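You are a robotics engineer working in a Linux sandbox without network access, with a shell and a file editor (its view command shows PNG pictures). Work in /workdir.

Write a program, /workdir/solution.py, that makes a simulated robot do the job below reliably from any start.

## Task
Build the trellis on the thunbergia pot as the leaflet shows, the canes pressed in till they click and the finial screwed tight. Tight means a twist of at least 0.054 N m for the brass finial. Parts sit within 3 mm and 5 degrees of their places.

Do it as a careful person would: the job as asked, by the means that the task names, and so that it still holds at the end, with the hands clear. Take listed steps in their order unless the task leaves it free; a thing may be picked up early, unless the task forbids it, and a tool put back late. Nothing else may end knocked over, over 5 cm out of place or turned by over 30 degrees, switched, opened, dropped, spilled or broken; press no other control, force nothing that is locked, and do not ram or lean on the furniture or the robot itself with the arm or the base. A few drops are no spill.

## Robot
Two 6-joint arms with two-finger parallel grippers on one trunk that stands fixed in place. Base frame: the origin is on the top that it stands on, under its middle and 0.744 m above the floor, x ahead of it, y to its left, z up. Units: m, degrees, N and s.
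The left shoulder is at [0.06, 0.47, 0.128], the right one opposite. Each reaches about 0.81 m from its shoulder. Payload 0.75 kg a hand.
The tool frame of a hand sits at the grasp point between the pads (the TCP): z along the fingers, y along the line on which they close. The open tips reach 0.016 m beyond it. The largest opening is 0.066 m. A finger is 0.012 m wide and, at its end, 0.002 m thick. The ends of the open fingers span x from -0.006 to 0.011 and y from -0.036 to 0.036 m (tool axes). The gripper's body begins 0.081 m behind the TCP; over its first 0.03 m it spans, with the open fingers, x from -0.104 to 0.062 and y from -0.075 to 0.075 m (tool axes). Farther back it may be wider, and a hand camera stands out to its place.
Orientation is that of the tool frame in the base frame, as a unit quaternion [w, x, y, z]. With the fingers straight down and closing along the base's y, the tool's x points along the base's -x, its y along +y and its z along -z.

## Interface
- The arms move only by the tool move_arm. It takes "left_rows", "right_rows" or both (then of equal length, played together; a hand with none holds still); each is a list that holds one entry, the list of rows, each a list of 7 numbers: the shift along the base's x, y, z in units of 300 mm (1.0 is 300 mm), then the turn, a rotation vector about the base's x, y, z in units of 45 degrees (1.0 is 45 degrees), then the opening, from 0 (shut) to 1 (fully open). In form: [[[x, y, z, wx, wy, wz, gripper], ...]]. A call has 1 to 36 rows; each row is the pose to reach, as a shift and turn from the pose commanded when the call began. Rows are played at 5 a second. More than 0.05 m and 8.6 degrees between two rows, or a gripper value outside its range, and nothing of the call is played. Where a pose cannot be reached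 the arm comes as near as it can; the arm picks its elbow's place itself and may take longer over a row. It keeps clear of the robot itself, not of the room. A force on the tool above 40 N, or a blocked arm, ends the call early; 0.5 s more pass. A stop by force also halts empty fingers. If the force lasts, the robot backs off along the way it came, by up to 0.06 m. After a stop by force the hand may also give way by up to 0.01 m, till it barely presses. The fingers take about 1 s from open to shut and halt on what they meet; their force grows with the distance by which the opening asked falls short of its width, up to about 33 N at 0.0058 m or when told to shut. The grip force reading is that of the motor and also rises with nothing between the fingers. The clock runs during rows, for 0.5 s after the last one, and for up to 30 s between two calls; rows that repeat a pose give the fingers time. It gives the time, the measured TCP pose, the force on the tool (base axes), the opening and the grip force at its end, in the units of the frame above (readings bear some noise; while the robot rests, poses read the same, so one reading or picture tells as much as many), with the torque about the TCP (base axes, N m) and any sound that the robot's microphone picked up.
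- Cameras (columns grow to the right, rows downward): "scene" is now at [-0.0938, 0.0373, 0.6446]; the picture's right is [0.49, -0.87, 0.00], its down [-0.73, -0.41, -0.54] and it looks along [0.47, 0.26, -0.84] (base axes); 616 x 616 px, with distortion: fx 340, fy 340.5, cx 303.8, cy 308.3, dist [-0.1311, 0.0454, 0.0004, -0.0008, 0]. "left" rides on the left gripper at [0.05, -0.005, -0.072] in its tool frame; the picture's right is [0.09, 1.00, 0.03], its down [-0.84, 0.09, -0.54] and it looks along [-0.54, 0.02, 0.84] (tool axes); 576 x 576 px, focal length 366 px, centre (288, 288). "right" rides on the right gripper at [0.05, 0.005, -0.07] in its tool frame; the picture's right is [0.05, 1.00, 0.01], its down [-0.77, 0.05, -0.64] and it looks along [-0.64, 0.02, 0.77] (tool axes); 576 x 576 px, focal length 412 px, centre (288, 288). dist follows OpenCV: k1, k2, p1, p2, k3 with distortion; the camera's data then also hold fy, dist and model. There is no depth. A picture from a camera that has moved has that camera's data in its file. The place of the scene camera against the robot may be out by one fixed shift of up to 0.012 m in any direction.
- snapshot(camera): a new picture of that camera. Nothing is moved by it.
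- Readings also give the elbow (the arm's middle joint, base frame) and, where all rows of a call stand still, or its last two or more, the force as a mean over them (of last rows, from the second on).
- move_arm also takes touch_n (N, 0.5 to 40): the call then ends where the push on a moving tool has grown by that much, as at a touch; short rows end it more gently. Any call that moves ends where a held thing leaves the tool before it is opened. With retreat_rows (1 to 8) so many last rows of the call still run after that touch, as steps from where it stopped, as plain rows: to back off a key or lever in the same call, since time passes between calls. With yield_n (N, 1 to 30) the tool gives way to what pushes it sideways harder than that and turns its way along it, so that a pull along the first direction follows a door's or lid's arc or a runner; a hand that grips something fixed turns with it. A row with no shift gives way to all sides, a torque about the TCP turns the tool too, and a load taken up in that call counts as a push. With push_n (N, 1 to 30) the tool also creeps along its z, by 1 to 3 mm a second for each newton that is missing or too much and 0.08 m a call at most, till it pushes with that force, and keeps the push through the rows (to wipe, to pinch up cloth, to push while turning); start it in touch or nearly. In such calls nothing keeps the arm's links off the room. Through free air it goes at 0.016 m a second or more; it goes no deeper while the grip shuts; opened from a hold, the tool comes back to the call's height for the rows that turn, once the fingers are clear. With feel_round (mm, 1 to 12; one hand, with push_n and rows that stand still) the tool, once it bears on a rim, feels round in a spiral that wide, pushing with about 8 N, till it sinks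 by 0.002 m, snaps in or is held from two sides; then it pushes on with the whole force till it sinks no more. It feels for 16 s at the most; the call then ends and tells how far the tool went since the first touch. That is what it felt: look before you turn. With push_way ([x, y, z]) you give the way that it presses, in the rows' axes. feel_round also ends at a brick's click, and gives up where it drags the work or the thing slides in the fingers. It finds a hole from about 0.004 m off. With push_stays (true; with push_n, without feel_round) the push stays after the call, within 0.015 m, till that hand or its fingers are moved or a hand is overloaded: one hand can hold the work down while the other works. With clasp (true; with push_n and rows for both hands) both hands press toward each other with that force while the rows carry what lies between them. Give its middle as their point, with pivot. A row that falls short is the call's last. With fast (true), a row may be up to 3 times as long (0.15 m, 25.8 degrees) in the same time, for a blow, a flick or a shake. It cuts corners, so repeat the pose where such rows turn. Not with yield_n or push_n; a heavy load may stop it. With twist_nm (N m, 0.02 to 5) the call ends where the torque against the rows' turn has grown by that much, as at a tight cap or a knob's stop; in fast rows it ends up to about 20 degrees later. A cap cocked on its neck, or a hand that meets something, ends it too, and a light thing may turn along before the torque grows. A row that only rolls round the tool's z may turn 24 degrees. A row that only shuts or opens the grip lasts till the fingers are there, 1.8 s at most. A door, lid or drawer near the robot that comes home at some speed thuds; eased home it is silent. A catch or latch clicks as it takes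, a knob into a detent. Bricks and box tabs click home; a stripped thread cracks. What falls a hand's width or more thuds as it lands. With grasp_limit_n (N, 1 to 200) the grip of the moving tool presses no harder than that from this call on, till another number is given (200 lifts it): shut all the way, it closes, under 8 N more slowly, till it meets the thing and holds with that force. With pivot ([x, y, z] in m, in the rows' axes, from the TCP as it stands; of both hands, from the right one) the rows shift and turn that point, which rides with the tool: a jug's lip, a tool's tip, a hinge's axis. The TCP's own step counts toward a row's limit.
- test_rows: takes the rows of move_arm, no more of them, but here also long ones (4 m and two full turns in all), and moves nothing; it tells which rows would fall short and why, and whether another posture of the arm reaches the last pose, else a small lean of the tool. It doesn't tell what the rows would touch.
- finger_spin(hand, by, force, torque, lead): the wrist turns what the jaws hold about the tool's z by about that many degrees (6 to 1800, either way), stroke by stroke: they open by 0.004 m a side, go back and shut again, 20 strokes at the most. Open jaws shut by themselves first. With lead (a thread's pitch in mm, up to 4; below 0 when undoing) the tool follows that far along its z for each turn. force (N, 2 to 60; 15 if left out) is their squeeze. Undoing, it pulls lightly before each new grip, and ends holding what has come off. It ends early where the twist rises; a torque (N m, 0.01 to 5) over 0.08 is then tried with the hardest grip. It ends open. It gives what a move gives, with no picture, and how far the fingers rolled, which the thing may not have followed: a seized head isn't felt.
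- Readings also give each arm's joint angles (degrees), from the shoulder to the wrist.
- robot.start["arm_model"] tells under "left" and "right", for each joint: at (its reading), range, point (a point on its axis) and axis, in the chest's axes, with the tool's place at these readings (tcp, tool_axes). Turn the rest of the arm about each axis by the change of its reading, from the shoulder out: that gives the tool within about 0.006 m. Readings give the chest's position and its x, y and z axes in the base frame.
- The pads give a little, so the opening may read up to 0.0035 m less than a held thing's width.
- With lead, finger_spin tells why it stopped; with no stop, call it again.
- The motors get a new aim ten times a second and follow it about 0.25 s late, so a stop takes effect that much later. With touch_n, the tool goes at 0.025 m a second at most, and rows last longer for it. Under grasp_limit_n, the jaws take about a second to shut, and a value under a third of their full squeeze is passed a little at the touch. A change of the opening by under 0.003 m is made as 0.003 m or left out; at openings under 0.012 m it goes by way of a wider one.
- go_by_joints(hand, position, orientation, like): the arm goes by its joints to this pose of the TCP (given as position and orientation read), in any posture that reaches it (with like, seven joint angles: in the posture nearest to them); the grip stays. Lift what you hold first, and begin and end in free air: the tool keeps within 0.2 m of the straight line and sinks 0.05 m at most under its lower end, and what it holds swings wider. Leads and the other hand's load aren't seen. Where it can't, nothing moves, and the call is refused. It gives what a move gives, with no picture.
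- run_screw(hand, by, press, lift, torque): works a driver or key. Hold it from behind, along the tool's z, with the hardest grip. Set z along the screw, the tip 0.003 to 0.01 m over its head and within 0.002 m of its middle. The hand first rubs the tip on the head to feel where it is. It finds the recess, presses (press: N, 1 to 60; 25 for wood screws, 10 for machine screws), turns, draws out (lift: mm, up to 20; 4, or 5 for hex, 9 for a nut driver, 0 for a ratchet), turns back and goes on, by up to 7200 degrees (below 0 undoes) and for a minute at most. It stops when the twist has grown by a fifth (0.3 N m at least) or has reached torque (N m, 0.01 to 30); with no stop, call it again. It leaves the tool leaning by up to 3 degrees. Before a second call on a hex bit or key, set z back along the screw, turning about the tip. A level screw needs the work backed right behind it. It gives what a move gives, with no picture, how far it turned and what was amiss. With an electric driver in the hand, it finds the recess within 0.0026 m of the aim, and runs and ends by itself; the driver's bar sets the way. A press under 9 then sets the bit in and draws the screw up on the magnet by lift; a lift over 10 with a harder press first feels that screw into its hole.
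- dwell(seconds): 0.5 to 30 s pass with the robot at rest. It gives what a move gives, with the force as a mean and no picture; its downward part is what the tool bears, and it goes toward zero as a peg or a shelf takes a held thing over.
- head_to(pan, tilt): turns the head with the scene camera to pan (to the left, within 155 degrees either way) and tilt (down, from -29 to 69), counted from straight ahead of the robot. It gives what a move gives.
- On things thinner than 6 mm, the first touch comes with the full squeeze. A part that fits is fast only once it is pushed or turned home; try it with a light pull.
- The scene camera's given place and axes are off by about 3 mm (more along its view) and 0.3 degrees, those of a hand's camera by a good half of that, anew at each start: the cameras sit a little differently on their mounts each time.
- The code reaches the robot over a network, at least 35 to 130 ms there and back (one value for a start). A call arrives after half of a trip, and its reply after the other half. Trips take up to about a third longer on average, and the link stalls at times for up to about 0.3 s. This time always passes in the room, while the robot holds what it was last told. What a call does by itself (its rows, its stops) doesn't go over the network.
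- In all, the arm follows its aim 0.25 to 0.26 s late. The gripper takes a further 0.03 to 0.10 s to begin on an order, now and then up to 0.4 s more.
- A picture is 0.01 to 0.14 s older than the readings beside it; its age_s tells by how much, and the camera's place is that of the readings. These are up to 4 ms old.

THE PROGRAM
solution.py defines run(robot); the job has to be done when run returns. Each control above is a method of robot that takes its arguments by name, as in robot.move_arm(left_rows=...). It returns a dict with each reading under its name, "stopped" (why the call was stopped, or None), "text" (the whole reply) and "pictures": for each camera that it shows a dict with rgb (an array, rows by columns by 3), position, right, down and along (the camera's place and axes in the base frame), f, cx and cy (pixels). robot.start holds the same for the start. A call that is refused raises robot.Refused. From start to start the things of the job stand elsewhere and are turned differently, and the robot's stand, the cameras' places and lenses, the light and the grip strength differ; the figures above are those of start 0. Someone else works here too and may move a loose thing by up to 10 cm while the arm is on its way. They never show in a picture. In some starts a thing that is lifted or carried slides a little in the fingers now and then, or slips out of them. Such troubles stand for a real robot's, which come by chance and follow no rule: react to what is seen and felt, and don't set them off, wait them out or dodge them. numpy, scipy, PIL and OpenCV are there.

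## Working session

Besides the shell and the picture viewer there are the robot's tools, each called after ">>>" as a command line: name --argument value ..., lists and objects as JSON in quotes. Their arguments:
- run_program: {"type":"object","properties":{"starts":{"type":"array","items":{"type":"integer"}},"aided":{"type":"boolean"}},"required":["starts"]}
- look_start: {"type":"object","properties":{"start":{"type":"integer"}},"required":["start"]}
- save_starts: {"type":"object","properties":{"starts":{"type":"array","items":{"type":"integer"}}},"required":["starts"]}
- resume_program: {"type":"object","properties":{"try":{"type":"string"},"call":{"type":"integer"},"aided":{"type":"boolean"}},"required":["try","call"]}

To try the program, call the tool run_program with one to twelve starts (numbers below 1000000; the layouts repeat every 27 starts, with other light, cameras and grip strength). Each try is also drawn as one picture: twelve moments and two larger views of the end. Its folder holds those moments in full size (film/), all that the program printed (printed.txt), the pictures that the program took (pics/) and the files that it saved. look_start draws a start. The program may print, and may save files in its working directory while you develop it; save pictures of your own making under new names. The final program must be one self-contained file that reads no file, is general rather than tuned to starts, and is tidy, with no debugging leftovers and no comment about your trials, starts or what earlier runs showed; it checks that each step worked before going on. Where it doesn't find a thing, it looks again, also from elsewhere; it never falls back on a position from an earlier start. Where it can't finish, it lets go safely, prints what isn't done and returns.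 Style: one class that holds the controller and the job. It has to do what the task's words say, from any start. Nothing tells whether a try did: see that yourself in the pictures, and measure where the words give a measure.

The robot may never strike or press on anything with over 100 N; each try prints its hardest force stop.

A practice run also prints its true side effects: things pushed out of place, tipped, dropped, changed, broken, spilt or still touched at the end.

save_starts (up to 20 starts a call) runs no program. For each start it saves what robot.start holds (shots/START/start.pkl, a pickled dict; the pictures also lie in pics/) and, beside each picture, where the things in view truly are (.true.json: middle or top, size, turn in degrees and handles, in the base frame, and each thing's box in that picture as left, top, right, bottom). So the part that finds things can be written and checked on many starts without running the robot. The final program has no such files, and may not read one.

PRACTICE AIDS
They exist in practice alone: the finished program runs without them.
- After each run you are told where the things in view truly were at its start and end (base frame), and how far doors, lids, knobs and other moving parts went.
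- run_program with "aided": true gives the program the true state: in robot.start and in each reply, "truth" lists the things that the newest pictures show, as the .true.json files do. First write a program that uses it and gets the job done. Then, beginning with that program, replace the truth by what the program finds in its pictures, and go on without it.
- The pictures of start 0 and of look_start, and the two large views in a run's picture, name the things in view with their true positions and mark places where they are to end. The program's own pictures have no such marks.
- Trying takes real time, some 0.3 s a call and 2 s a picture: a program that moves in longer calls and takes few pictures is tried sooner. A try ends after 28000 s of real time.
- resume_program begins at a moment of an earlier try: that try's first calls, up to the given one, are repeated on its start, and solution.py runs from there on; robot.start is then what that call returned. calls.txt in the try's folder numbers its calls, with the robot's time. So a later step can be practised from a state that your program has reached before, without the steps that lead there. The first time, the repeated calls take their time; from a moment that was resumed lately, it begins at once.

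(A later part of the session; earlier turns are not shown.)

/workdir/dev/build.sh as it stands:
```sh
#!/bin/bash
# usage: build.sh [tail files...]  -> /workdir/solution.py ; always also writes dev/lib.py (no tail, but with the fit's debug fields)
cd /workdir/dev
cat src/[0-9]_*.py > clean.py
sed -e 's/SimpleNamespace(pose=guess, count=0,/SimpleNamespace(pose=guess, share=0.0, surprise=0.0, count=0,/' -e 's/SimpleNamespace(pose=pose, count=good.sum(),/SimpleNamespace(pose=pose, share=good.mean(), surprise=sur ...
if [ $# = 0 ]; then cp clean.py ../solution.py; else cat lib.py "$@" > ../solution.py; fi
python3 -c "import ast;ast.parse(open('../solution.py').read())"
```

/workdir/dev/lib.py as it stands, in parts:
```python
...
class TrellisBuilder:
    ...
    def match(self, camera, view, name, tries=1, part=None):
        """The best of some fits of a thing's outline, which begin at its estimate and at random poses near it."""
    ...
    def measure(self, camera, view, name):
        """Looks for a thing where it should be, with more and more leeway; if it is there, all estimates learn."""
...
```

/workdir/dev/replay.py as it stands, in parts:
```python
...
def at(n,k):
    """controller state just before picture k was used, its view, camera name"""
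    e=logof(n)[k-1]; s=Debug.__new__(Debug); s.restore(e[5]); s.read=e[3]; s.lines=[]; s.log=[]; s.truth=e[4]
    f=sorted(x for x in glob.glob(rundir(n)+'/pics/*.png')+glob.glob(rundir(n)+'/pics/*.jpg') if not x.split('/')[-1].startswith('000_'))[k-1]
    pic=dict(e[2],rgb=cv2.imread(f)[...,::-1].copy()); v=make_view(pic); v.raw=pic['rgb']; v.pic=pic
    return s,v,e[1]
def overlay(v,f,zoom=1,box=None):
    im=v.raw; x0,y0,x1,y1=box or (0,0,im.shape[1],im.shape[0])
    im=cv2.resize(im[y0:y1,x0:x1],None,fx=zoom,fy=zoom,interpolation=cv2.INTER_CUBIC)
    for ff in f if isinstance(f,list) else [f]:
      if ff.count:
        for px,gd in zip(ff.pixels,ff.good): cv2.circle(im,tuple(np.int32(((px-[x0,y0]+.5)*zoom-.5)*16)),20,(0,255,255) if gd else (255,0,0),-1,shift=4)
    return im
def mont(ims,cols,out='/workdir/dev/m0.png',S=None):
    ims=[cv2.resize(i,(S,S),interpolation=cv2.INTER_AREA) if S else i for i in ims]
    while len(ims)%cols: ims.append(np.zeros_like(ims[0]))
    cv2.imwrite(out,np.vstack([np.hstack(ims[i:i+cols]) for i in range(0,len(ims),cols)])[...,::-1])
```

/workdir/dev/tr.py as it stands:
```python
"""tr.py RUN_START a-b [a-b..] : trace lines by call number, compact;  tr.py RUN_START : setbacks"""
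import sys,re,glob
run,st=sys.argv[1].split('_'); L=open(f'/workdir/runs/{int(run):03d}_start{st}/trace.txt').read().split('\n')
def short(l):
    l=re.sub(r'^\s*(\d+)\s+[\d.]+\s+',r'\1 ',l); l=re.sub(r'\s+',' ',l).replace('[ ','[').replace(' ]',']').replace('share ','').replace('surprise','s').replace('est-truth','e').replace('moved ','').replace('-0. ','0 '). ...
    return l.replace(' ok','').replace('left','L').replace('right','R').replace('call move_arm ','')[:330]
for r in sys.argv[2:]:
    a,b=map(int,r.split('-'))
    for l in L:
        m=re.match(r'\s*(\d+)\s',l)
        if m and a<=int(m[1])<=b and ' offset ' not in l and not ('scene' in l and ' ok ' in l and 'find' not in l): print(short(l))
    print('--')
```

```bash
cd /workdir/dev && grep -h "STROKE\|offset finial\|Setback" ../runs/041_start108/trace.txt | cut -c1-170; cat ../runs/041_start108/printed.txt | tail -3; ls ../runs/041_start108; cat mk0.txt | cut -c1-150
```

```text
 382  745.0   offset finial 0.4 6.1 1.0
 382  745.0   offset finial 0.4 6.1 1.0
 399  777.9   STROKE most inf of 7 : -3 1 1 2 4 0 0 strayed [-0.4 -1.  -1.7]
 421  810.2   STROKE most 8 of 11 : 3 3 0 2 4 4 0 1 -1 -2 4 strayed [0.3 0.3 1. ]
 438  838.9   STROKE most 9 of 11 : 0 0 3 5 0 5 3 3 3 1 2 strayed [-0.4  0.6 -0.1]
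 455  868.4   STROKE most 9 of 11 : 1 1 3 3 2 1 3 3 4 3 0 strayed [ 0.5  0.2 -0.2]
 472  896.0   STROKE most 10 of 11 : 2 5 2 -1 0 3 5 1 3 7 0 strayed [ 0.4  0.2 -0.1]
 489  925.0   STROKE most 10 of 11 : 2 -1 -3 0 1 5 0 4 4 1 -1 strayed [ 0.7  0.7 -0.3]
 506  953.7   STROKE most 10 of 11 : 3 0 1 2 0 2 3 1 -2 2 1 strayed [ 0.2  0.1 -0.5]
 523  982.4   STROKE most 9 of 11 : 1 4 2 5 2 2 2 2 2 3 0 strayed [ 0.3 -0.1  0.2]
 540 1011.6   STROKE most 9 of 11 : 4 -1 0 1 2 -2 0 0 4 3 3 strayed [0.7 0.2 0.1]
 557 1039.8   STROKE most 9 of 11 : 4 4 -3 3 2 0 5 3 2 -1 3 strayed [ 0.  -0.1 -0.1]
 574 1068.8   STROKE most 9 of 11 : 0 1 3 -1 3 1 4 2 1 3 0 strayed [-0.4  0.1  0.2]
 591 1096.7   STROKE most 9 of 11 : 6 2 -1 -1 2 -2 3 3 -1 0 2 strayed [-0.6  0.3 -0.4]
 608 1124.2   STROKE most 9 of 11 : 0 6 0 4 3 -4 3 1 1 4 1 strayed [ 0.1  1.5 -0.2]
 625 1151.9   STROKE most 9 of 11 : 5 6 2 3 4 1 2 4 0 3 0 strayed [-0.1  0.  -0.2]
 642 1179.7   STROKE most 9 of 11 : 2 3 0 4 2 -2 1 5 1 5 3 strayed [-0.3  0.5 -0.1]
 659 1208.4   STROKE most 9 of 11 : 2 2 1 5 1 2 5 1 1 2 2 strayed [0.7 0.4 0.1]
 688 1249.2   STROKE most 9 of 11 : 3 1 0 -1 2 5 -3 3 6 8 18 strayed [0.5 0.5 0.2]
 701 1269.9   STROKE most 9 of 11 : 20 strayed [ 0.6  0.4 -0. ]
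 706 1280.5   offset finial 0.6 0.1 0.4
706 filled with finial lost []
calls.txt
film
film.png
log.pkl
moves.pkl
pics
printed.txt
solution.py
trace.txt
v001.jpg
v002.jpg
v003.jpg
v004.jpg
v005.jpg
v006.jpg
v007.jpg
v008.jpg
v009.jpg
v010.jpg
v011.jpg
v012.jpg
v013.jpg
v014.jpg
v015.jpg
v016.jpg
v017.jpg
v018.jpg
v019.jpg
v020.jpg
v021.jpg
v022.jpg
v023.jpg
v024.jpg
v025.jpg
v026.jpg
v027.jpg
v028.jpg
v029.jpg
v030.jpg
0 LLLLLLLLLLfi102:L12(1.5)>12(0.7) fi-50:L40(1.2)>50(0.3) fi-0:L0(0.9) arc84 39s over 60/291
1 LLLLLLLLLLfi-80:L10(1.5)>80(0.7) fi-0:L0(0.9) arc84 34s over 31/96
2 LLLLLLLLLLfi-90:R0(1.5)>0(0.8) fi-50:L40(1.3)>50(0.3) fi-0:L0(1.1) arc84 43s over 38/118
3 LLLLLLLLLLfi-70:R20(1.3)>70(1.6) fi-10:L10(1.6) arc84 31s over 43/129
4 LLRLLLLLLLfi-60:R30(1.2)>60(1.1) fi-0:L0(1.1) arc84 33s over 45/93
5 ca:R20(0.1)>20(2.2) pR20 LLRLRLLRLfi-60:R30(1.8)>60(0.5) fi-25:L25(1.0) arc84 32s over 46/189
6 LLLLLLLLLLfi-60:L30(1.4)>60(0.3) fi-0:L0(1.0) arc84 29s over 44/126
7 RLLRLRLLRLfi-60:R30(1.4)>60(0.4) fi-25:L25(0.8) arc84 31s over 58/146
8 LLLLLLLLLLfi-80:R10(2.0)>80(2.6) fi-0:L0(0.7) arc84 30s over 39/102
9 LLLRLRLRRLfi-70:R20(1.3)>70(0.4) fi-30:L30(0.8) arc84 32s over 46/121
10 LLLLLLLLLLfi72:L18(2.6)>72(1.7) fi-0:L0(1.0) arc84 30s over 33/102
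11 LLLLLLLLLLfi-50:L40(2.6)>50(0.3) fi-0:L0(0.8) arc84 30s over 71/289
12 RRRRLRRRRLfi-50:R40(1.5)>50(0.3) fi-35:R35(0.8) arc84 30s over 53/159
13 LLLLLLLLLLfi-70:L20(1.4)>70(0.4) fi-0:L0(0.8) arc84 29s over 55/323
14 LLRRLLLRRLfi-60:R30(1.8)>60(0.6) fi-5:L5(2.0) arc84 33s over 36/95
15 RLLRLRLLRLfi-60:L30(2.0)>60(0.3) fi-0:L0(1.9) arc84 33s over 48/176
16 LLLRLLLLRLfi72:L18(1.8)>72(0.7) fi-0:L0(1.4) arc84 30s over 38/137
17 LLLLLLLLLLfi-70:R20(1.6)>70(1.7) fi-0:L0(1.0) arc84 30s over 36/134
18 LLLLLLLLLLfi-80:L10(2.0)>80(0.6) fi-0:L0(1.0) arc84 30s over 48/145
19 LLRRL[ROUTE -2 at 27/28] RRRRLfi82:R8(1.6)>82(0.7) fi-20:L20(1.1) arc84 34s over 45/169
20 LLLLLLLLLLfi-105:L19(2.3)>15(0.4) fi-50:L40(1.2)>50(0.3) fi-30:L30(1.1) arc84 45s over 85/552
21 LLLLLLLLLLfi-70:L20(1.2)>70(0.3) fi-30:L30(1.0) arc84 32s over 39/157
22 LLLLLLLLLLfi92:L2(1.4)>92(1.0) fi-25:L25(0.8) arc84 32s over 35/162
23 RLLRLRLRRLfi-50:R40(1.5)>50(0.5) fi-25:L25(1.0) arc84 38s over 51/201
24 LLLLLLLLLLfi-80:R10(1.5)>80(0.8) fi-35:L35(1.1) arc84 31s over 90/362
25 LLLLLLLLLLfi-60:L30(2.2)>60(0.5) fi-0:L0(0.9) arc84 33s over 45/92
26 LLLLLLLLLLfi-70:L20(1.9)>70(1.2) fi-0:L0(1.1) arc84 32s over 29/131
```

View /workdir/runs/041_start108/film.png

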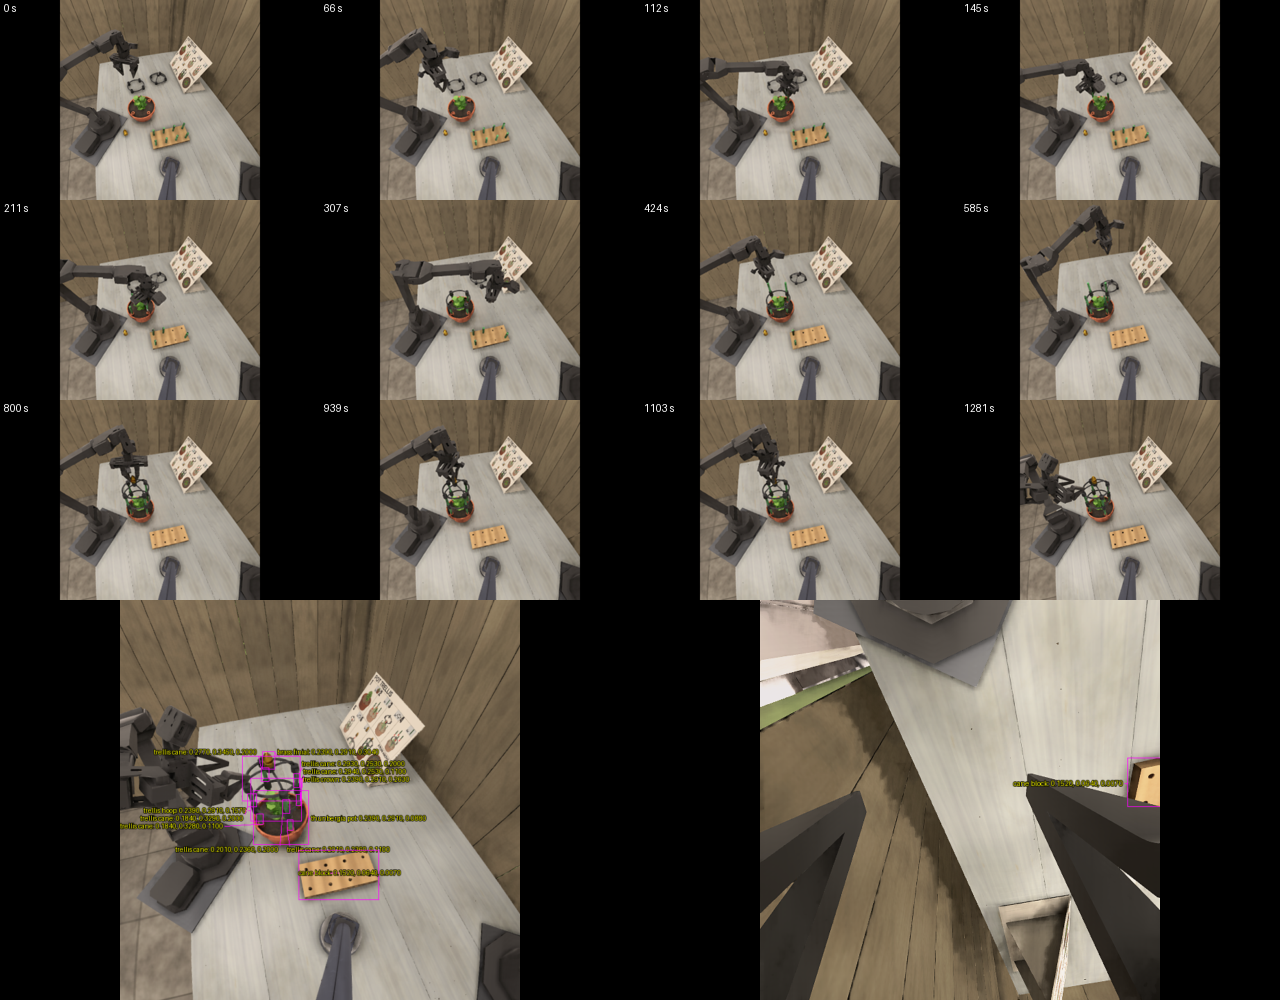

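```bash
cd /workdir/dev && ./build.sh tail_dbg.py
```

```text
(no output)
```

>>> run_program --starts '[121,122,123,124,125,126,127,128,129,130,131,132]' --aided true

```text
start 121: the program ran to its end; ended at 1348 s after 773 calls; force stops 0; side effects: none; picture: runs/042_start121/film.png
truly, at the start (base frame, m): thunbergia pot middle [0.219, 0.254, 0.088], turned 142.0 degrees; trellis hoop middle [0.412, 0.391, 0.014], turned -88.0 degrees; trellis crown middle [0.532, 0.266, 0.029], turned -138.0 degrees; trellis cane middle [0.15, 0.093, 0.046], turned -72.0 degrees; trellis cane middle [0.177, 0.043, 0.046], turned 71.0 degrees; trellis cane middle [0.204, -0.007, 0.046], turned -59.0 degrees; trellis cane middle [0.231, -0.058, 0.046], turned -105.0 degrees; trellis cane middle [0.1, 0.067, 0.046], turned -14.0 degrees; trellis cane middle [0.127, 0.016, 0.046], turned 98.0 degrees; trellis cane middle [0.153, -0.034, 0.046], turned -133.0 degrees; trellis cane middle [0.18, -0.085, 0.046], turned 52.0 degrees; brass finial middle [-0.067, 0.088, 0.01], turned -74.0 degrees
truly, at the end (base frame, m): thunbergia pot middle [0.214, 0.259, 0.088], turned 143.0 degrees; trellis hoop middle [0.215, 0.259, 0.155], turned -127.0 degrees; trellis crown middle [0.215, 0.259, 0.258], turned -128.0 degrees; trellis cane middle [0.224, 0.195, 0.109], turned -48.0 degrees; trellis cane middle [0.278, 0.268, 0.109], turned 90.0 degrees; trellis cane middle [0.279, 0.268, 0.197], turned -64.0 degrees; trellis cane middle [0.151, 0.25, 0.197], turned -37.0 degrees; trellis cane middle [0.15, 0.25, 0.109], turned -5.0 degrees; trellis cane middle [0.205, 0.323, 0.109], turned 62.0 degrees; trellis cane middle [0.206, 0.323, 0.197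], turned -49.0 degrees; trellis cane middle [0.223, 0.195, 0.197], turned 90.0 degrees; brass finial middle [0.215, 0.259, 0.297], turned -21.0 degrees
371 Setback with the finial on the crown: the finial didn't go in
388 Setback with the finial on the crown: the finial didn't go in
406 Setback with the finial on the crown: the finial didn't go in
422 Setback with the finial on the crown: the finial didn't go in
438 Setback with the finial on the crown: the finial didn't go in
773 The trellis is built.

start 122: the program ran to its end; ended at 1289 s after 759 calls; force stops 0; side effects: none; picture: runs/042_start122/film.png
truly, at the start (base frame, m): thunbergia pot middle [0.272, 0.108, 0.083], turned -124.0 degrees; trellis hoop middle [0.176, 0.322, 0.008], turned -151.0 degrees; trellis crown middle [0.411, 0.397, 0.024], turned 129.0 degrees; trellis cane middle [0.214, -0.176, 0.041], turned 85.0 degrees; trellis cane middle [0.27, -0.16, 0.041], turned -37.0 degrees; trellis cane middle [0.327, -0.145, 0.041], turned -102.0 degrees; trellis cane middle [0.383, -0.13, 0.041], turned 162.0 degrees; trellis cane middle [0.23, -0.232, 0.041], turned 72.0 degrees; trellis cane middle [0.286, -0.216, 0.041], turned 93.0 degrees; trellis cane middle [0.342, -0.201, 0.041], turned -40.0 degrees; trellis cane middle [0.398, -0.186, 0.041], turned 56.0 degrees; brass finial middle [0.121, -0.038, 0.004], turned 159.0 degrees; cane block middle [0.306, -0.181, 0.003], turned -75.0 degrees
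truly, at the end (base frame, m): thunbergia pot middle [0.271, 0.109, 0.083], turned -133.0 degrees; trellis hoop middle [0.271, 0.109, 0.151], turned -133.0 degrees; trellis crown middle [0.272, 0.109, 0.256], turned 136.0 degrees; trellis cane middle [0.273, 0.043, 0.194], turned -20.0 degrees; trellis cane middle [0.269, 0.175, 0.105], turned -90.0 degrees; trellis cane middle [0.27, 0.175, 0.194], turned -71.0 degrees; trellis cane middle [0.206, 0.107, 0.194], turned 44.0 degrees; trellis cane middle [0.337, 0.111, 0.194], turned 57.0 degrees; trellis cane middle [0.274, 0.043, 0.105], turned -100.0 degrees; trellis cane middle [0.206, 0.107, 0.105], turned -55.0 degrees; brass finial middle [0.272, 0.109, 0.296], turned -113.0 degrees; cane block middle [0.306, -0.179, 0.003], turned -74.0 degrees
759 The trellis is built.

start 123: the program ran to its end; ended at 1294 s after 760 calls; force stops 0; side effects: none; picture: runs/042_start123/film.png
truly, at the start (base frame, m): thunbergia pot middle [0.153, 0.061, 0.086], turned 84.0 degrees; trellis hoop middle [0.037, 0.283, 0.012], turned 96.0 degrees; trellis crown middle [0.311, 0.415, 0.028], turned 129.0 degrees; trellis cane middle [0.05, -0.143, 0.044], turned 136.0 degrees; trellis cane middle [0.105, -0.128, 0.044], turned -107.0 degrees; trellis cane middle [0.16, -0.112, 0.044], turned -158.0 degrees; trellis cane middle [0.214, -0.097, 0.044], turned -27.0 degrees; trellis cane middle [0.066, -0.198, 0.044], turned -38.0 degrees; trellis cane middle [0.12, -0.183, 0.044], turned -6.0 degrees; trellis cane middle [0.175, -0.167, 0.044], turned 151.0 degrees; trellis cane middle [0.23, -0.151, 0.044], turned -135.0 degrees; brass finial middle [0.334, -0.007, 0.008], turned 83.0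 degrees; leaflet middle [0.544, 0.412, 0.128], turned -90.0 degrees; cane block middle [0.14, -0.147, 0.007], turned -74.0 degrees
truly, at the end (base frame, m): thunbergia pot middle [0.154, 0.061, 0.086], turned 79.0 degrees; trellis hoop middle [0.154, 0.061, 0.153], turned -102.0 degrees; trellis crown middle [0.154, 0.061, 0.255], turned 168.0 degrees; trellis cane middle [0.119, 0.115, 0.194], turned -178.0 degrees; trellis cane middle [0.208, 0.096, 0.194], turned -68.0 degrees; trellis cane middle [0.118, 0.115, 0.107], turned -130.0 degrees; trellis cane middle [0.207, 0.097, 0.107], turned -44.0 degrees; trellis cane middle [0.19, 0.008, 0.107], turned -152.0 degrees; trellis cane middle [0.189, 0.007, 0.194], turned -111.0 degrees; trellis cane middle [0.1, 0.026, 0.194], turned 75.0 degrees; trellis cane middle [0.1, 0.025, 0.107], turned -102.0 degrees; brass finial middle [0.154, 0.061, 0.295], turned 128.0 degrees; cane block middle [0.139, -0.148, 0.007], turned -75.0 degrees; leaflet middle [0.544, 0.412, 0.128], turned -90.0 degrees
50 Setback with the first cane in the pot: the cane 4 didn't go in
760 The trellis is built.

start 124: the program ran to its end; ended at 1320 s after 747 calls; force stops 0; side effects: none; picture: runs/042_start124/film.png
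truly, at the start (base frame, m): thunbergia pot middle [0.244, 0.106, 0.083], turned -64.0 degrees; trellis hoop middle [0.105, 0.272, 0.01], turned 164.0 degrees; trellis crown middle [0.313, 0.27, 0.025], turned -175.0 degrees; trellis cane middle [0.195, -0.054, 0.042], turned 8.0 degrees; trellis cane middle [0.251, -0.06, 0.042], turned -147.0 degrees; trellis cane middle [0.308, -0.066, 0.042], turned -41.0 degrees; trellis cane middle [0.364, -0.072, 0.042], turned 60.0 degrees; trellis cane middle [0.189, -0.11, 0.042], turned -173.0 degrees; trellis cane middle [0.245, -0.116, 0.042], turned -40.0 degrees; trellis cane middle [0.302, -0.123, 0.042], turned -102.0 degrees; trellis cane middle [0.358, -0.129, 0.042], turned 153.0 degrees; brass finial middle [0.028, 0.091, 0.006], turned 46.0 degrees; cane block middle [0.276, -0.091, 0.005], turned -96.0 degrees; leaflet middle [0.516, 0.492, 0.123], turned -92.0 degrees
truly, at the end (base frame, m): thunbergia pot middle [0.243, 0.107, 0.083], turned -66.0 degrees; trellis hoop middle [0.243, 0.107, 0.15], turned 114.0 degrees; trellis crown middle [0.243, 0.107, 0.252], turned -157.0 degrees; trellis cane middle [0.303, 0.084, 0.105], turned 32.0 degrees; trellis cane middle [0.303, 0.084, 0.191], turned -20.0 degrees; trellis cane middle [0.22, 0.047, 0.191], turned -12.0 degrees; trellis cane middle [0.183, 0.13, 0.105], turned -138.0 degrees; trellis cane middle [0.266, 0.167, 0.191], turned -59.0 degrees; trellis cane middle [0.183, 0.13, 0.191], turned -61.0 degrees; trellis cane middle [0.221, 0.047, 0.105], turned 82.0 degrees; brass finial middle [0.243, 0.107, 0.292], turned -90.0 degrees; leaflet middle [0.516, 0.492, 0.123], turned -92.0 degrees
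411 Setback with the finial on the crown: the finial doesn't show where it was
747 The trellis is built.

start 125: the program ran to its end; ended at 1189 s after 710 calls; force stops 0; side effects: none; picture: runs/042_start125/film.png
truly, at the start (base frame, m): thunbergia pot middle [0.254, 0.194, 0.087], turned 35.0 degrees; trellis hoop middle [0.326, 0.437, 0.012], turned 147.0 degrees; trellis crown middle [0.475, 0.281, 0.028], turned -59.0 degrees; trellis cane middle [0.099, 0.13, 0.045], turned -149.0 degrees; trellis cane middle [0.146, 0.095, 0.045], turned 151.0 degrees; trellis cane middle [0.192, 0.06, 0.045], turned 100.0 degrees; trellis cane middle [0.239, 0.026, 0.045], turned 101.0 degrees; trellis cane middle [0.065, 0.084, 0.045], turned -156.0 degrees; trellis cane middle [0.111, 0.049, 0.045], turned -148.0 degrees; trellis cane middle [0.158, 0.014, 0.045], turned 58.0 degrees; trellis cane middle [0.204, -0.021, 0.045], turned 47.0 degrees; brass finial middle [0.122, -0.115, 0.008], turned -164.0 degrees; cane block middle [0.152, 0.055, 0.007], turned -127.0 degrees
truly, at the end (base frame, m): thunbergia pot middle [0.252, 0.198, 0.087], turned 34.0 degrees; trellis hoop middle [0.252, 0.198, 0.155], turned 123.0 degrees; trellis crown middle [0.252, 0.198, 0.26], turned -58.0 degrees; trellis cane middle [0.266, 0.262, 0.198], turned -86.0 degrees; trellis cane middle [0.238, 0.134, 0.198], turned 153.0 degrees; trellis cane middle [0.188, 0.212, 0.198], turned 132.0 degrees; trellis cane middle [0.239, 0.134, 0.109], turned 110.0 degrees; trellis cane middle [0.188, 0.211, 0.109], turned -165.0 degrees; trellis cane middle [0.316, 0.185, 0.109], turned 137.0 degrees; trellis cane middle [0.316, 0.184, 0.198], turned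 73.0 degrees; brass finial middle [0.252, 0.198, 0.3], turned 142.0 degrees
710 The trellis is built.

start 126: the program ran to its end; ended at 1233 s after 734 calls; force stops 0; side effects: none; picture: runs/042_start126/film.png
truly, at the start (base frame, m): thunbergia pot middle [0.244, 0.244, 0.086], turned -1.0 degrees; trellis hoop middle [0.429, 0.41, 0.008], turned 56.0 degrees; trellis crown middle [0.486, 0.168, 0.025], turned 165.0 degrees; trellis cane middle [0.136, 0.136, 0.042], turned 140.0 degrees; trellis cane middle [0.18, 0.095, 0.042], turned 82.0 degrees; trellis cane middle [0.224, 0.055, 0.042], turned 50.0 degrees; trellis cane middle [0.269, 0.015, 0.042], turned 8.0 degrees; trellis cane middle [0.095, 0.092, 0.042], turned -128.0 degrees; trellis cane middle [0.14, 0.051, 0.042], turned -140.0 degrees; trellis cane middle [0.184, 0.011, 0.042], turned 61.0 degrees; trellis cane middle [0.228, -0.03, 0.042], turned -131.0 degrees; brass finial middle [0.168, -0.067, 0.004], turned 41.0 degrees
truly, at the end (base frame, m): thunbergia pot middle [0.242, 0.248, 0.086], turned -1.0 degrees; trellis hoop middle [0.242, 0.248, 0.156], turned -1.0 degrees; trellis crown middle [0.242, 0.248, 0.264], turned 178.0 degrees; trellis cane middle [0.195, 0.297, 0.2], turned -178.0 degrees; trellis cane middle [0.29, 0.295, 0.2], turned 113.0 degrees; trellis cane middle [0.289, 0.199, 0.109], turned 78.0 degrees; trellis cane middle [0.194, 0.296, 0.109], turned -82.0 degrees; trellis cane middle [0.289, 0.199, 0.2], turned -128.0 degrees; trellis cane middle [0.193, 0.2, 0.109], turned -109.0 degrees; trellis cane middle [0.29, 0.295, 0.109], turned 136.0 degrees; trellis cane middle [0.193, 0.201, 0.2], turned -88.0 degrees; brass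 finial middle [0.242, 0.248, 0.306], turned -132.0 degrees
734 The trellis is built.

start 127: the program ran to its end; ended at 1496 s after 897 calls; force stops 0; side effects: none; picture: runs/042_start127/film.png
truly, at the start (base frame, m): thunbergia pot middle [0.256, 0.061, 0.083], turned 154.0 degrees; trellis hoop middle [0.234, 0.314, 0.009], turned 170.0 degrees; trellis crown middle [0.451, 0.245, 0.025], turned 155.0 degrees; trellis cane middle [0.155, -0.193, 0.041], turned -6.0 degrees; trellis cane middle [0.202, -0.161, 0.041], turned -138.0 degrees; trellis cane middle [0.249, -0.128, 0.041], turned -170.0 degrees; trellis cane middle [0.296, -0.095, 0.041], turned -18.0 degrees; trellis cane middle [0.188, -0.24, 0.041], turned -59.0 degrees; trellis cane middle [0.235, -0.208, 0.041], turned -162.0 degrees; trellis cane middle [0.282, -0.175, 0.041], turned -115.0 degrees; trellis cane middle [0.329, -0.142, 0.041], turned 68.0 degrees; brass finial middle [0.416, -0.159, 0.005], turned -134.0 degrees; cane block middle [0.242, -0.168, 0.004], turned -55.0 degrees
truly, at the end (base frame, m): thunbergia pot middle [0.257, 0.062, 0.083], turned 153.0 degrees; trellis hoop middle [0.257, 0.062, 0.15], turned -117.0 degrees; trellis crown middle [0.257, 0.063, 0.253], turned 63.0 degrees; trellis cane middle [0.237, 0.124, 0.192], turned 56.0 degrees; trellis cane middle [0.318, 0.082, 0.192], turned -88.0 degrees; trellis cane middle [0.236, 0.124, 0.105], turned -172.0 degrees; trellis cane middle [0.277, 0.001, 0.192], turned 21.0 degrees; trellis cane middle [0.195, 0.043, 0.192], turned 126.0 degrees; trellis cane middle [0.277, 0.001, 0.105], turned -53.0 degrees; trellis cane middle [0.195, 0.042, 0.105], turned 28.0 degrees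; brass finial middle [0.257, 0.063, 0.293], turned -94.0 degrees; cane block middle [0.241, -0.166, 0.004], turned -57.0 degrees
897 The trellis is built.

start 128: the program ran to its end; ended at 1804 s after 1115 calls; force stops 0; side effects: none; picture: runs/042_start128/film.png
truly, at the start (base frame, m): thunbergia pot middle [0.356, 0.092, 0.088], turned 135.0 degrees; trellis hoop middle [0.372, 0.543, 0.011], turned 141.0 degrees; trellis crown middle [0.531, 0.302, 0.028], turned 142.0 degrees; trellis cane middle [0.064, 0.183, 0.045], turned 39.0 degrees; trellis cane middle [0.108, 0.145, 0.045], turned -136.0 degrees; trellis cane middle [0.153, 0.106, 0.045], turned -140.0 degrees; trellis cane middle [0.197, 0.068, 0.045], turned 17.0 degrees; trellis cane middle [0.025, 0.139, 0.045], turned -180.0 degrees; trellis cane middle [0.07, 0.1, 0.045], turned 36.0 degrees; trellis cane middle [0.114, 0.062, 0.045], turned 5.0 degrees; trellis cane middle [0.159, 0.023, 0.045], turned 132.0 degrees; brass finial middle [-0.044, 0.064, 0.008], turned -125.0 degrees; cane block middle [0.111, 0.103, 0.006], turned -131.0 degrees; leaflet middle [0.7, 0.112, 0.137], turned -140.0 degrees
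truly, at the end (base frame, m): thunbergia pot middle [0.355, 0.094, 0.088], turned 132.0 degrees; trellis hoop middle [0.355, 0.094, 0.157], turned -138.0 degrees; trellis crown middle [0.356, 0.094, 0.263], turned 41.0 degrees; trellis cane middle [0.352, 0.027, 0.11], turned 139.0 degrees; trellis cane middle [0.289, 0.098, 0.2], turned -74.0 degrees; trellis cane middle [0.352, 0.027, 0.2], turned 140.0 degrees; trellis cane middle [0.359, 0.16, 0.11], turned 32.0 degrees; trellis cane middle [0.422, 0.09, 0.2], turned 150.0 degrees; trellis cane middle [0.359, 0.16, 0.2], turned 97.0 degrees; trellis cane middle [0.289, 0.097, 0.11], turned 7.0 degrees; trellis cane middle [0.422, 0.09, 0.11], turned 128.0 degrees; brass finial middle [0.356, 0.094, 0.304], turned 40.0 degrees
403 Setback with the finial on the crown: the left arm fell short of its aim
417 Setback with the finial on the crown: the left arm fell short of its aim
1115 The trellis is built.

start 129: the program ran to its end; ended at 1558 s after 976 calls; force stops 0; side effects: none; picture: runs/042_start129/film.png
truly, at the start (base frame, m): thunbergia pot middle [0.342, 0.101, 0.09], turned 134.0 degrees; trellis hoop middle [0.307, 0.506, 0.013], turned 5.0 degrees; trellis crown middle [0.521, 0.181, 0.029], turned 54.0 degrees; trellis cane middle [0.189, 0.115, 0.047], turned 60.0 degrees; trellis cane middle [0.216, 0.062, 0.047], turned -110.0 degrees; trellis cane middle [0.243, 0.009, 0.047], turned 18.0 degrees; trellis cane middle [0.269, -0.044, 0.047], turned -40.0 degrees; trellis cane middle [0.136, 0.088, 0.047], turned 126.0 degrees; trellis cane middle [0.163, 0.035, 0.047], turned -57.0 degrees; trellis cane middle [0.19, -0.018, 0.047], turned -15.0 degrees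; trellis cane middle [0.217, -0.071, 0.047], turned -32.0 degrees; brass finial middle [0.015, 0.205, 0.009], turned -105.0 degrees; cane block middle [0.203, 0.022, 0.008], turned -153.0 degrees
truly, at the end (base frame, m): thunbergia pot middle [0.341, 0.105, 0.09], turned 126.0 degrees; trellis hoop middle [0.341, 0.105, 0.159], turned -145.0 degrees; trellis crown middle [0.341, 0.105, 0.266], turned 35.0 degrees; trellis cane middle [0.407, 0.094, 0.112], turned 159.0 degrees; trellis cane middle [0.352, 0.171, 0.112], turned -27.0 degrees; trellis cane middle [0.275, 0.116, 0.203], turned 11.0 degrees; trellis cane middle [0.33, 0.039, 0.203], turned -69.0 degrees; trellis cane middle [0.33, 0.039, 0.112], turned 132.0 degrees; trellis cane middle [0.275, 0.116, 0.112], turned -110.0 degrees; trellis cane middle [0.352, 0.171, 0.203], turned 23.0 degrees; trellis cane middle [0.407, 0.094, 0.203], turned -26.0 degrees; brass finial middle [0.341, 0.105, 0.308], turned 115.0 degrees
154 Setback with the hoop on the canes: the hoop doesn't show where it was
976 The trellis is built.

start 130: the program ran to its end; ended at 1424 s after 914 calls; force stops 0; side effects: none; picture: runs/042_start130/film.png
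truly, at the start (base frame, m): thunbergia pot middle [0.378, 0.149, 0.087], turned -116.0 degrees; trellis hoop middle [0.488, 0.45, 0.01], turned -99.0 degrees; trellis crown middle [0.623, 0.258, 0.027], turned 126.0 degrees; trellis cane middle [0.055, 0.19, 0.044], turned -122.0 degrees; trellis cane middle [0.099, 0.151, 0.044], turned -64.0 degrees; trellis cane middle [0.143, 0.111, 0.044], turned 104.0 degrees; trellis cane middle [0.187, 0.071, 0.044], turned 107.0 degrees; trellis cane middle [0.015, 0.146, 0.044], turned 179.0 degrees; trellis cane middle [0.059, 0.107, 0.044], turned 111.0 degrees; trellis cane middle [0.103, 0.067, 0.044], turned -50.0 degrees; trellis cane middle [0.147, 0.027, 0.044], turned 12.0 degrees; brass finial middle [0.241, 0.108, 0.007], turned 65.0 degrees; cane block middle [0.101, 0.109, 0.005], turned -132.0 degrees
truly, at the end (base frame, m): thunbergia pot middle [0.378, 0.149, 0.087], turned -118.0 degrees; trellis hoop middle [0.378, 0.15, 0.157], turned 151.0 degrees; trellis crown middle [0.378, 0.15, 0.264], turned 151.0 degrees; trellis cane middle [0.397, 0.085, 0.201], turned -171.0 degrees; trellis cane middle [0.314, 0.131, 0.201], turned -81.0 degrees; trellis cane middle [0.359, 0.214, 0.201], turned 106.0 degrees; trellis cane middle [0.359, 0.214, 0.11], turned 68.0 degrees; trellis cane middle [0.443, 0.168, 0.201], turned 147.0 degrees; trellis cane middle [0.398, 0.085, 0.11], turned -154.0 degrees; trellis cane middle [0.314, 0.13, 0.11], turned -37.0 degrees; brass finial middle [0.378, 0.15, 0.305], turned -127.0 degrees
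914 The trellis is built.

start 131: the program ran to its end; ended at 1288 s after 794 calls; force stops 0; side effects: none; picture: runs/042_start131/film.png
truly, at the start (base frame, m): thunbergia pot middle [0.261, 0.058, 0.091], turned -102.0 degrees; trellis hoop middle [0.249, 0.26, 0.013], turned -3.0 degrees; trellis crown middle [0.423, 0.36, 0.03], turned 20.0 degrees; trellis cane middle [0.137, -0.091, 0.047], turned -120.0 degrees; trellis cane middle [0.197, -0.094, 0.047], turned -4.0 degrees; trellis cane middle [0.256, -0.096, 0.047], turned 22.0 degrees; trellis cane middle [0.316, -0.099, 0.047], turned -63.0 degrees; trellis cane middle [0.134, -0.151, 0.047], turned -75.0 degrees; trellis cane middle [0.194, -0.153, 0.047], turned -73.0 degrees; trellis cane middle [0.254, -0.156, 0.047], turned -138.0 degrees; trellis cane middle [0.314, -0.158, 0.047], turned -155.0 degrees; brass finial middle [0.356, -0.22, 0.01], turned 125.0 degrees; cane block middle [0.225, -0.125, 0.008], turned -92.0 degrees
truly, at the end (base frame, m): thunbergia pot middle [0.261, 0.06, 0.091], turned -104.0 degrees; trellis hoop middle [0.261, 0.06, 0.161], turned -104.0 degrees; trellis crown middle [0.261, 0.06, 0.269], turned -104.0 degrees; trellis cane middle [0.318, 0.095, 0.114], turned 166.0 degrees; trellis cane middle [0.225, 0.117, 0.114], turned 16.0 degrees; trellis cane middle [0.295, 0.002, 0.205], turned -45.0 degrees; trellis cane middle [0.203, 0.024, 0.114], turned 16.0 degrees; trellis cane middle [0.319, 0.094, 0.205], turned -33.0 degrees; trellis cane middle [0.226, 0.118, 0.205], turned -19.0 degrees; trellis cane middle [0.202, 0.025, 0.205], turned 148.0 degrees; trellis cane middle [0.296, 0.002, 0.114], turned -45.0 degrees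; brass finial middle [0.261, 0.06, 0.31], turned -105.0 degrees; cane block middle [0.225, -0.124, 0.008], turned -93.0 degrees
794 The trellis is built.

start 132: the program ran to its end; ended at 1488 s after 926 calls; force stops 0; side effects: none; picture: runs/042_start132/film.png
truly, at the start (base frame, m): thunbergia pot middle [0.382, 0.081, 0.08], turned -165.0 degrees; trellis hoop middle [0.249, 0.24, 0.007], turned 43.0 degrees; trellis crown middle [0.435, 0.443, 0.023], turned -50.0 degrees; trellis cane middle [0.118, 0.159, 0.039], turned 84.0 degrees; trellis cane middle [0.145, 0.11, 0.039], turned 1.0 degrees; trellis cane middle [0.171, 0.061, 0.039], turned 164.0 degrees; trellis cane middle [0.198, 0.012, 0.039], turned -126.0 degrees; trellis cane middle [0.069, 0.132, 0.039], turned -27.0 degrees; trellis cane middle [0.096, 0.083, 0.039], turned -18.0 degrees; trellis cane middle [0.122, 0.034, 0.039], turned -161.0 degrees; trellis cane middle [0.149, -0.015, 0.039], turned 72.0 degrees; brass finial middle [0.326, -0.108, 0.004], turned -4.0 degrees; cane block middle [0.134, 0.072, 0.003], turned -152.0 degrees
truly, at the end (base frame, m): thunbergia pot middle [0.382, 0.084, 0.08], turned -171.0 degrees; trellis hoop middle [0.382, 0.084, 0.145], turned -82.0 degrees; trellis crown middle [0.382, 0.084, 0.246], turned 98.0 degrees; trellis cane middle [0.331, 0.122, 0.186], turned 62.0 degrees; trellis cane middle [0.344, 0.033, 0.186], turned -91.0 degrees; trellis cane middle [0.42, 0.135, 0.186], turned -102.0 degrees; trellis cane middle [0.433, 0.047, 0.101], turned 15.0 degrees; trellis cane middle [0.433, 0.046, 0.186], turned -71.0 degrees; trellis cane middle [0.331, 0.121, 0.101], turned 47.0 degrees; trellis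 cane middle [0.345, 0.033, 0.101], turned 72.0 degrees; trellis cane middle [0.419, 0.135, 0.101], turned 40.0 degrees; brass finial middle [0.382, 0.084, 0.285], turned 27.0 degrees
926 The trellis is built.
```

```bash
cd /workdir/dev && python3 tr.py 42_121 345-392 445-460 | cut -c1-210
```

```text
345 v084 L finial 0.84/0.90 n 103 s 2 [-2.3 0.5 0.8 0.8 -0.2 -0] | e [2.7 -0.4 -3.9] lean 90.0/90
346 settle [0.1 0 0.1]
350 opening 0.0 -> 21.3 33.0
351 settle [-0.3 3 -3.9]
352 v085 L finial 0.89/0.89 n 71 s 0 [-0.7 0.1 0 0.3 0 -0.1] | e [2.9 0.1 -2.3] lean 89.7/90
352 travel L [219 270 317] tilt 60 q [13 -47 129 58 72 -65]
355 v086 L finial 0.84/0.89 n 72 s 1 [3.2 0.1 0.5 -0.2 -6.2 0.6] | e [6.2 -3.6 -1.5] lean 5.6/0
355 v086 L hoop FAIL 0.00/0.00/0.00 n 0 s 0 [0 0 0 0 0 -0] | e [6.3 0.5 -5.6] lean 0.4/0
355 v086 L crown 0.80/0.85/0.86 n 509 s 3 [-1.1 -3.1 1.5 0.6 0 -0.2] | e [6.8 0.1 -4.4] lean 0.6/0
356 settle [-0.6 -0.6 0.2]
357 v087 L finial 0.90/0.90 n 71 s 2 [0.1 -0.2 -0.3 0 0 0.4] | e [7.4 -1.9 -3] lean 0.6/6
357 v087 L hoop FAIL 0.00/0.15/0.36 n 15 s 4 [0 0 0 0 0 -0] | e [6.5 -0.2 -5.8] lean 0.4/0
357 v087 L crown 0.89/0.88 n 468 s 1 [-0.4 0 -0.1 0 0 -0] | e [6.6 0.1 -4.3] lean 0.6/0
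364 settle [-0.7 -0.5 0] [0.2 1 3.1] [-0.5 0 -1.9] [1.3 -0.1 0.6] [-2.4 0.6 1.6] [2.3 -0.9 -1.3] [-0.9 0.2 1.2]
366 {'push_n': 4} | F [1.8, -0.4, 7.3]
368 v088 L hoop FAIL 0.00/0.28/0.37 n 18 s 5 [0 0 0 0 0 -0] | e [6.4 -0.2 -5.8] lean 0.4/0
368 v088 L crown 0.84/0.84/0.85 n 513 s 0 [0 -0.3 0.3 -0.1 0 -0.1] | e [6.6 0 -4.3] lean 0.6/0
368 v088 L finial 0.95 n 75 s 1 [-0.5 0 0.2 0 0 0.4] | e [7.2 -2.7 -2.6] lean 0.5/5
370 settle [1 1.1 -3] [-0.9 -0.2 0.7]
371 v089 L finial 0.92 n 72 s 0 [0 0 0.2 0 0.1 0.3] | e [7.3 -2 -2.7] lean 0.3/5
371 v089 L hoop FAIL 0.00/0.00/0.47 n 11 s 5 [0 0 0 0 0 0] | e [6.4 -0.3 -5.8] lean 0.4/0
371 v089 L crown 0.87/0.86 n 450 s 0 [0 -0.2 0.1 0 0 0.1] | e [6.6 -0.2 -4.2] lean 0.5/0
371 Setback with the finial on the crown: the finial didn't go in
371 RECOVER
372 settle [1.1 0.1 -0.4]
374 STEP the finial on the crown
375 v091 L finial 0.91 n 75 s 1 [0 0.1 -0.3 0.1 0.2 0.1] | e [9.6 2.4 -5.7] lean 49.1/54
375 travel L [211 264 318] tilt 53 q [89 -39 122 -48 82 77]
377 v092 L finial 0.90/0.85/0.91 n 71 s 0 [0.1 0 0 0 -0.1 0] | e [12.7 0.2 -0.7] lean 1.1/6
377 v092 L hoop FAIL 0.00/0.00/0.17 n 6 s 3 [0 0 0 0 0 -0] | e [5.4 1 -5.8] lean 0.4/0
377 v092 L crown 0.70/0.81/0.82 n 422 s 5 [4.6 -1.1 2.5 -0.5 0.3 -0.2] | e [7.1 0.8 -4] lean 1.1/0
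378 settle [1 0.5 -0.1]
379 v093 L finial 0.91 n 72 s 0 [0 0 0.1 0 0 0] | e [9.8 -0.6 -2.6] lean 0.8/6
379 v093 L hoop FAIL 0.00/0.00/0.22 n 9 s 3 [0 0 0 0 0 0] | e [6.3 0.8 -5.9] lean 0.4/0
379 v093 L crown 0.82/0.82/0.83 n 424 s 1 [0.2 -0.1 -0.1 0 0 -0] | e [7.3 0.7 -4.1] lean 1.2/0
381 settle [-1 -0.3 -0.1] [0.1 -0.2 0.1]
383 {'push_n': 4} | F [-0.6, -1.1, 6.5]
385 v094 L hoop FAIL 0.00/0.00/0.28 n 10 s 3 [0 0 0 0 0 0] | e [6.4 0.7 -5.8] lean 0.4/0
385 v094 L crown 0.82/0.81/0.83 n 448 s 1 [1 0 0.2 0 -0.2 0] | e [7.4 -0.3 -4.1] lean 1.1/0
385 v094 L finial 0.89/0.86 n 72 s 2 [-0.3 0 0 0.1 0.6 -0.1] | e [9.9 -0.1 -2.6] lean 0.7/4
387 settle [-1.2 0 -3] [-0.6 -0.2 -0.2]
388 v095 L finial 0.89/0.90 n 73 s 3 [-0.1 0.1 -0.1 0 -0.1 0] | e [10.2 -1.1 -2.9] lean 0.7/5
388 v095 L hoop FAIL 0.00/0.17/0.21 n 3 s 10 [0 0 0 0 0 0] | e [6.5 0.7 -5.9] lean 0.4/0
388 v095 L crown 0.81/0.80/0.81 n 435 s 0 [0.2 -0.2 -0.1 -0.1 0.1 -0] | e [7.7 0.6 -4.2] lean 1.2/0
388 Setback with the finial on the crown: the finial didn't go in
388 RECOVER
389 settle [0.8 0.9 0.4]
391 STEP the finial on the crown
392 v097 L finial 0.93 n 75 s 0 [-0.1 0 0 0 0 -0.1] | e [10.1 2.2 -5.1] lean 49.9/55
392 travel L [225 269 317] tilt 54 q [12 -24 112 57 102 -91]
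--
445 v116 L finial 0.83/0.90 n 72 s 1 [-1.5 -0.4 -0.2 -0.6 3 0.1] | e [5.1 -2.8 -3.4] lean 3.8/7
445 v116 L hoop FAIL 0.00/0.00/0.20 n 30 s 11 [0 0 0 0 0 0] | e [7.3 0.1 -5.7] lean 0.4/0
445 v116 L crown 0.85/0.86/0.86 n 485 s 3 [-0.9 -0.7 0.1 -0.3 -0.4 0.1] | e [6.7 -0.9 -4.6] lean 0.7/0
446 settle [0.3 0.3 1]
447 v117 L finial 0.82/0.89 n 71 s 1 [-0.3 0.3 -0.1 -0.5 0.3 0.1] | e [5.9 -2.8 -3.1] lean 1.1/4
447 v117 L hoop FAIL 0.00/0.00/0.19 n 29 s 14 [0 0 0 0 0 0] | e [6.7 -0.3 -5.7] lean 0.4/0
447 v117 L crown 0.85/0.85/0.86 n 441 s 1 [0 -0.4 0.1 -0.1 -0.1 -0] | e [6.7 -1 -4.5] lean 0.6/0
450 settle [-0.7 -0.4 -0.9] [1 0 -1.3] [0.3 -0.5 0.9]
452 {'push_n': 4} | F [1.3, -0.1, 4.4]
454 v118 L hoop FAIL 0.00/0.00/0.24 n 24 s 10 [0 0 0 0 0 -0] | e [6.7 -0.4 -5.8] lean 0.4/1
454 v118 L crown 0.82/0.83/0.83 n 404 s 5 [-0.3 0.5 0.9 -0.4 -0.3 -0] | e [6.6 -1.9 -4.5] lean 0.6/1
454 v118 L finial 0.89/0.91 n 71 s 2 [0.1 0 -0.1 -0.2 -1.1 0.7] | e [7 -4.3 -4.1] lean 2.0/1
455 opening 30.3 -> 30.2 0.1
456 settle [-1.2 1.6 1.4]
457 v119 L hoop FAIL 0.00/0.00/0.40 n 37 s 9 [0 0 0 0 0 -0] | e [6.6 -0.3 -5.8] lean 0.4/0
457 v119 L crown 0.83/0.84/0.84 n 412 s 1 [0.7 -0.2 -0.2 0 -0.2 0] | e [5.7 -0.9 -4.6] lean 0.6/0
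457 v119 L finial 0.91 n 87 s 1 [-0.5 -0.6 1.2 -0.5 0.2 -0] | e [5.7 -1.5 -3.2] lean 0.7/0
457 travel L [221 259 352] tilt 1 q [51 -14 81 4 115 88]
460 v120 L finial 0.94 n 109 s 2 [2.5 1.9 -0.3 0.4 -0.7 0] | e [7.4 0.2 -3.3] lean 0.2/0
--
```

```bash
cd /workdir/dev && cat > t74.py <<'E'
from replay import *
ims=[]
for k in (85,86,87,93,117,118):
    s,v,c=at('42_121',k)
    ok=s.measure(c,v,'finial'); f=s.match(c,v,'finial')
    p=f.pixels.mean(0).astype(int); x0,y0=np.clip(p-70,0,576-140)
    ims.append(overlay(v,f,3,(x0,y0,x0+140,y0+140)))
mont(ims,3)
E
python3 t74.py; cat t68.py | head -30
```

```text
import glob,re,numpy as np,pickle
for d in sorted(glob.glob('/workdir/runs/03[0-9]*')+glob.glob('/workdir/runs/029*')+glob.glob('/workdir/runs/04*')):
    try: T=open(d+'/trace.txt').read().split('\n')
    except: continue
    S=[(i,l) for i,l in enumerate(T) if 'STROKE' in l]
    if len(S)<4: continue
    vals=lambda l:[int(x) for x in l.split(':')[1].split('strayed')[0].split()]
    tilt=[re.search(r'tilt (\d+)',l)[1] for l in T[:S[-1][0]] if 'travel' in l][-1]
    sc=[l for l in T if ' scale ' in l][-1].split()[3]
    first=np.mean([vals(l)[0] for _,l in S[1:-1]]); op=np.mean(vals(S[0][1]))
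    print(d[15:17]+'_'+d.split('start')[1],'t',tilt,'s',sc[:4],'n',len(S),'steps',sum(len(vals(l)) for _,l in S[1:]),'open %.0f first %.0f'%(op,first),'most',S[-1][1].split()[4],vals(S[-2][1])[-2:],vals(S[-1][1]))
```

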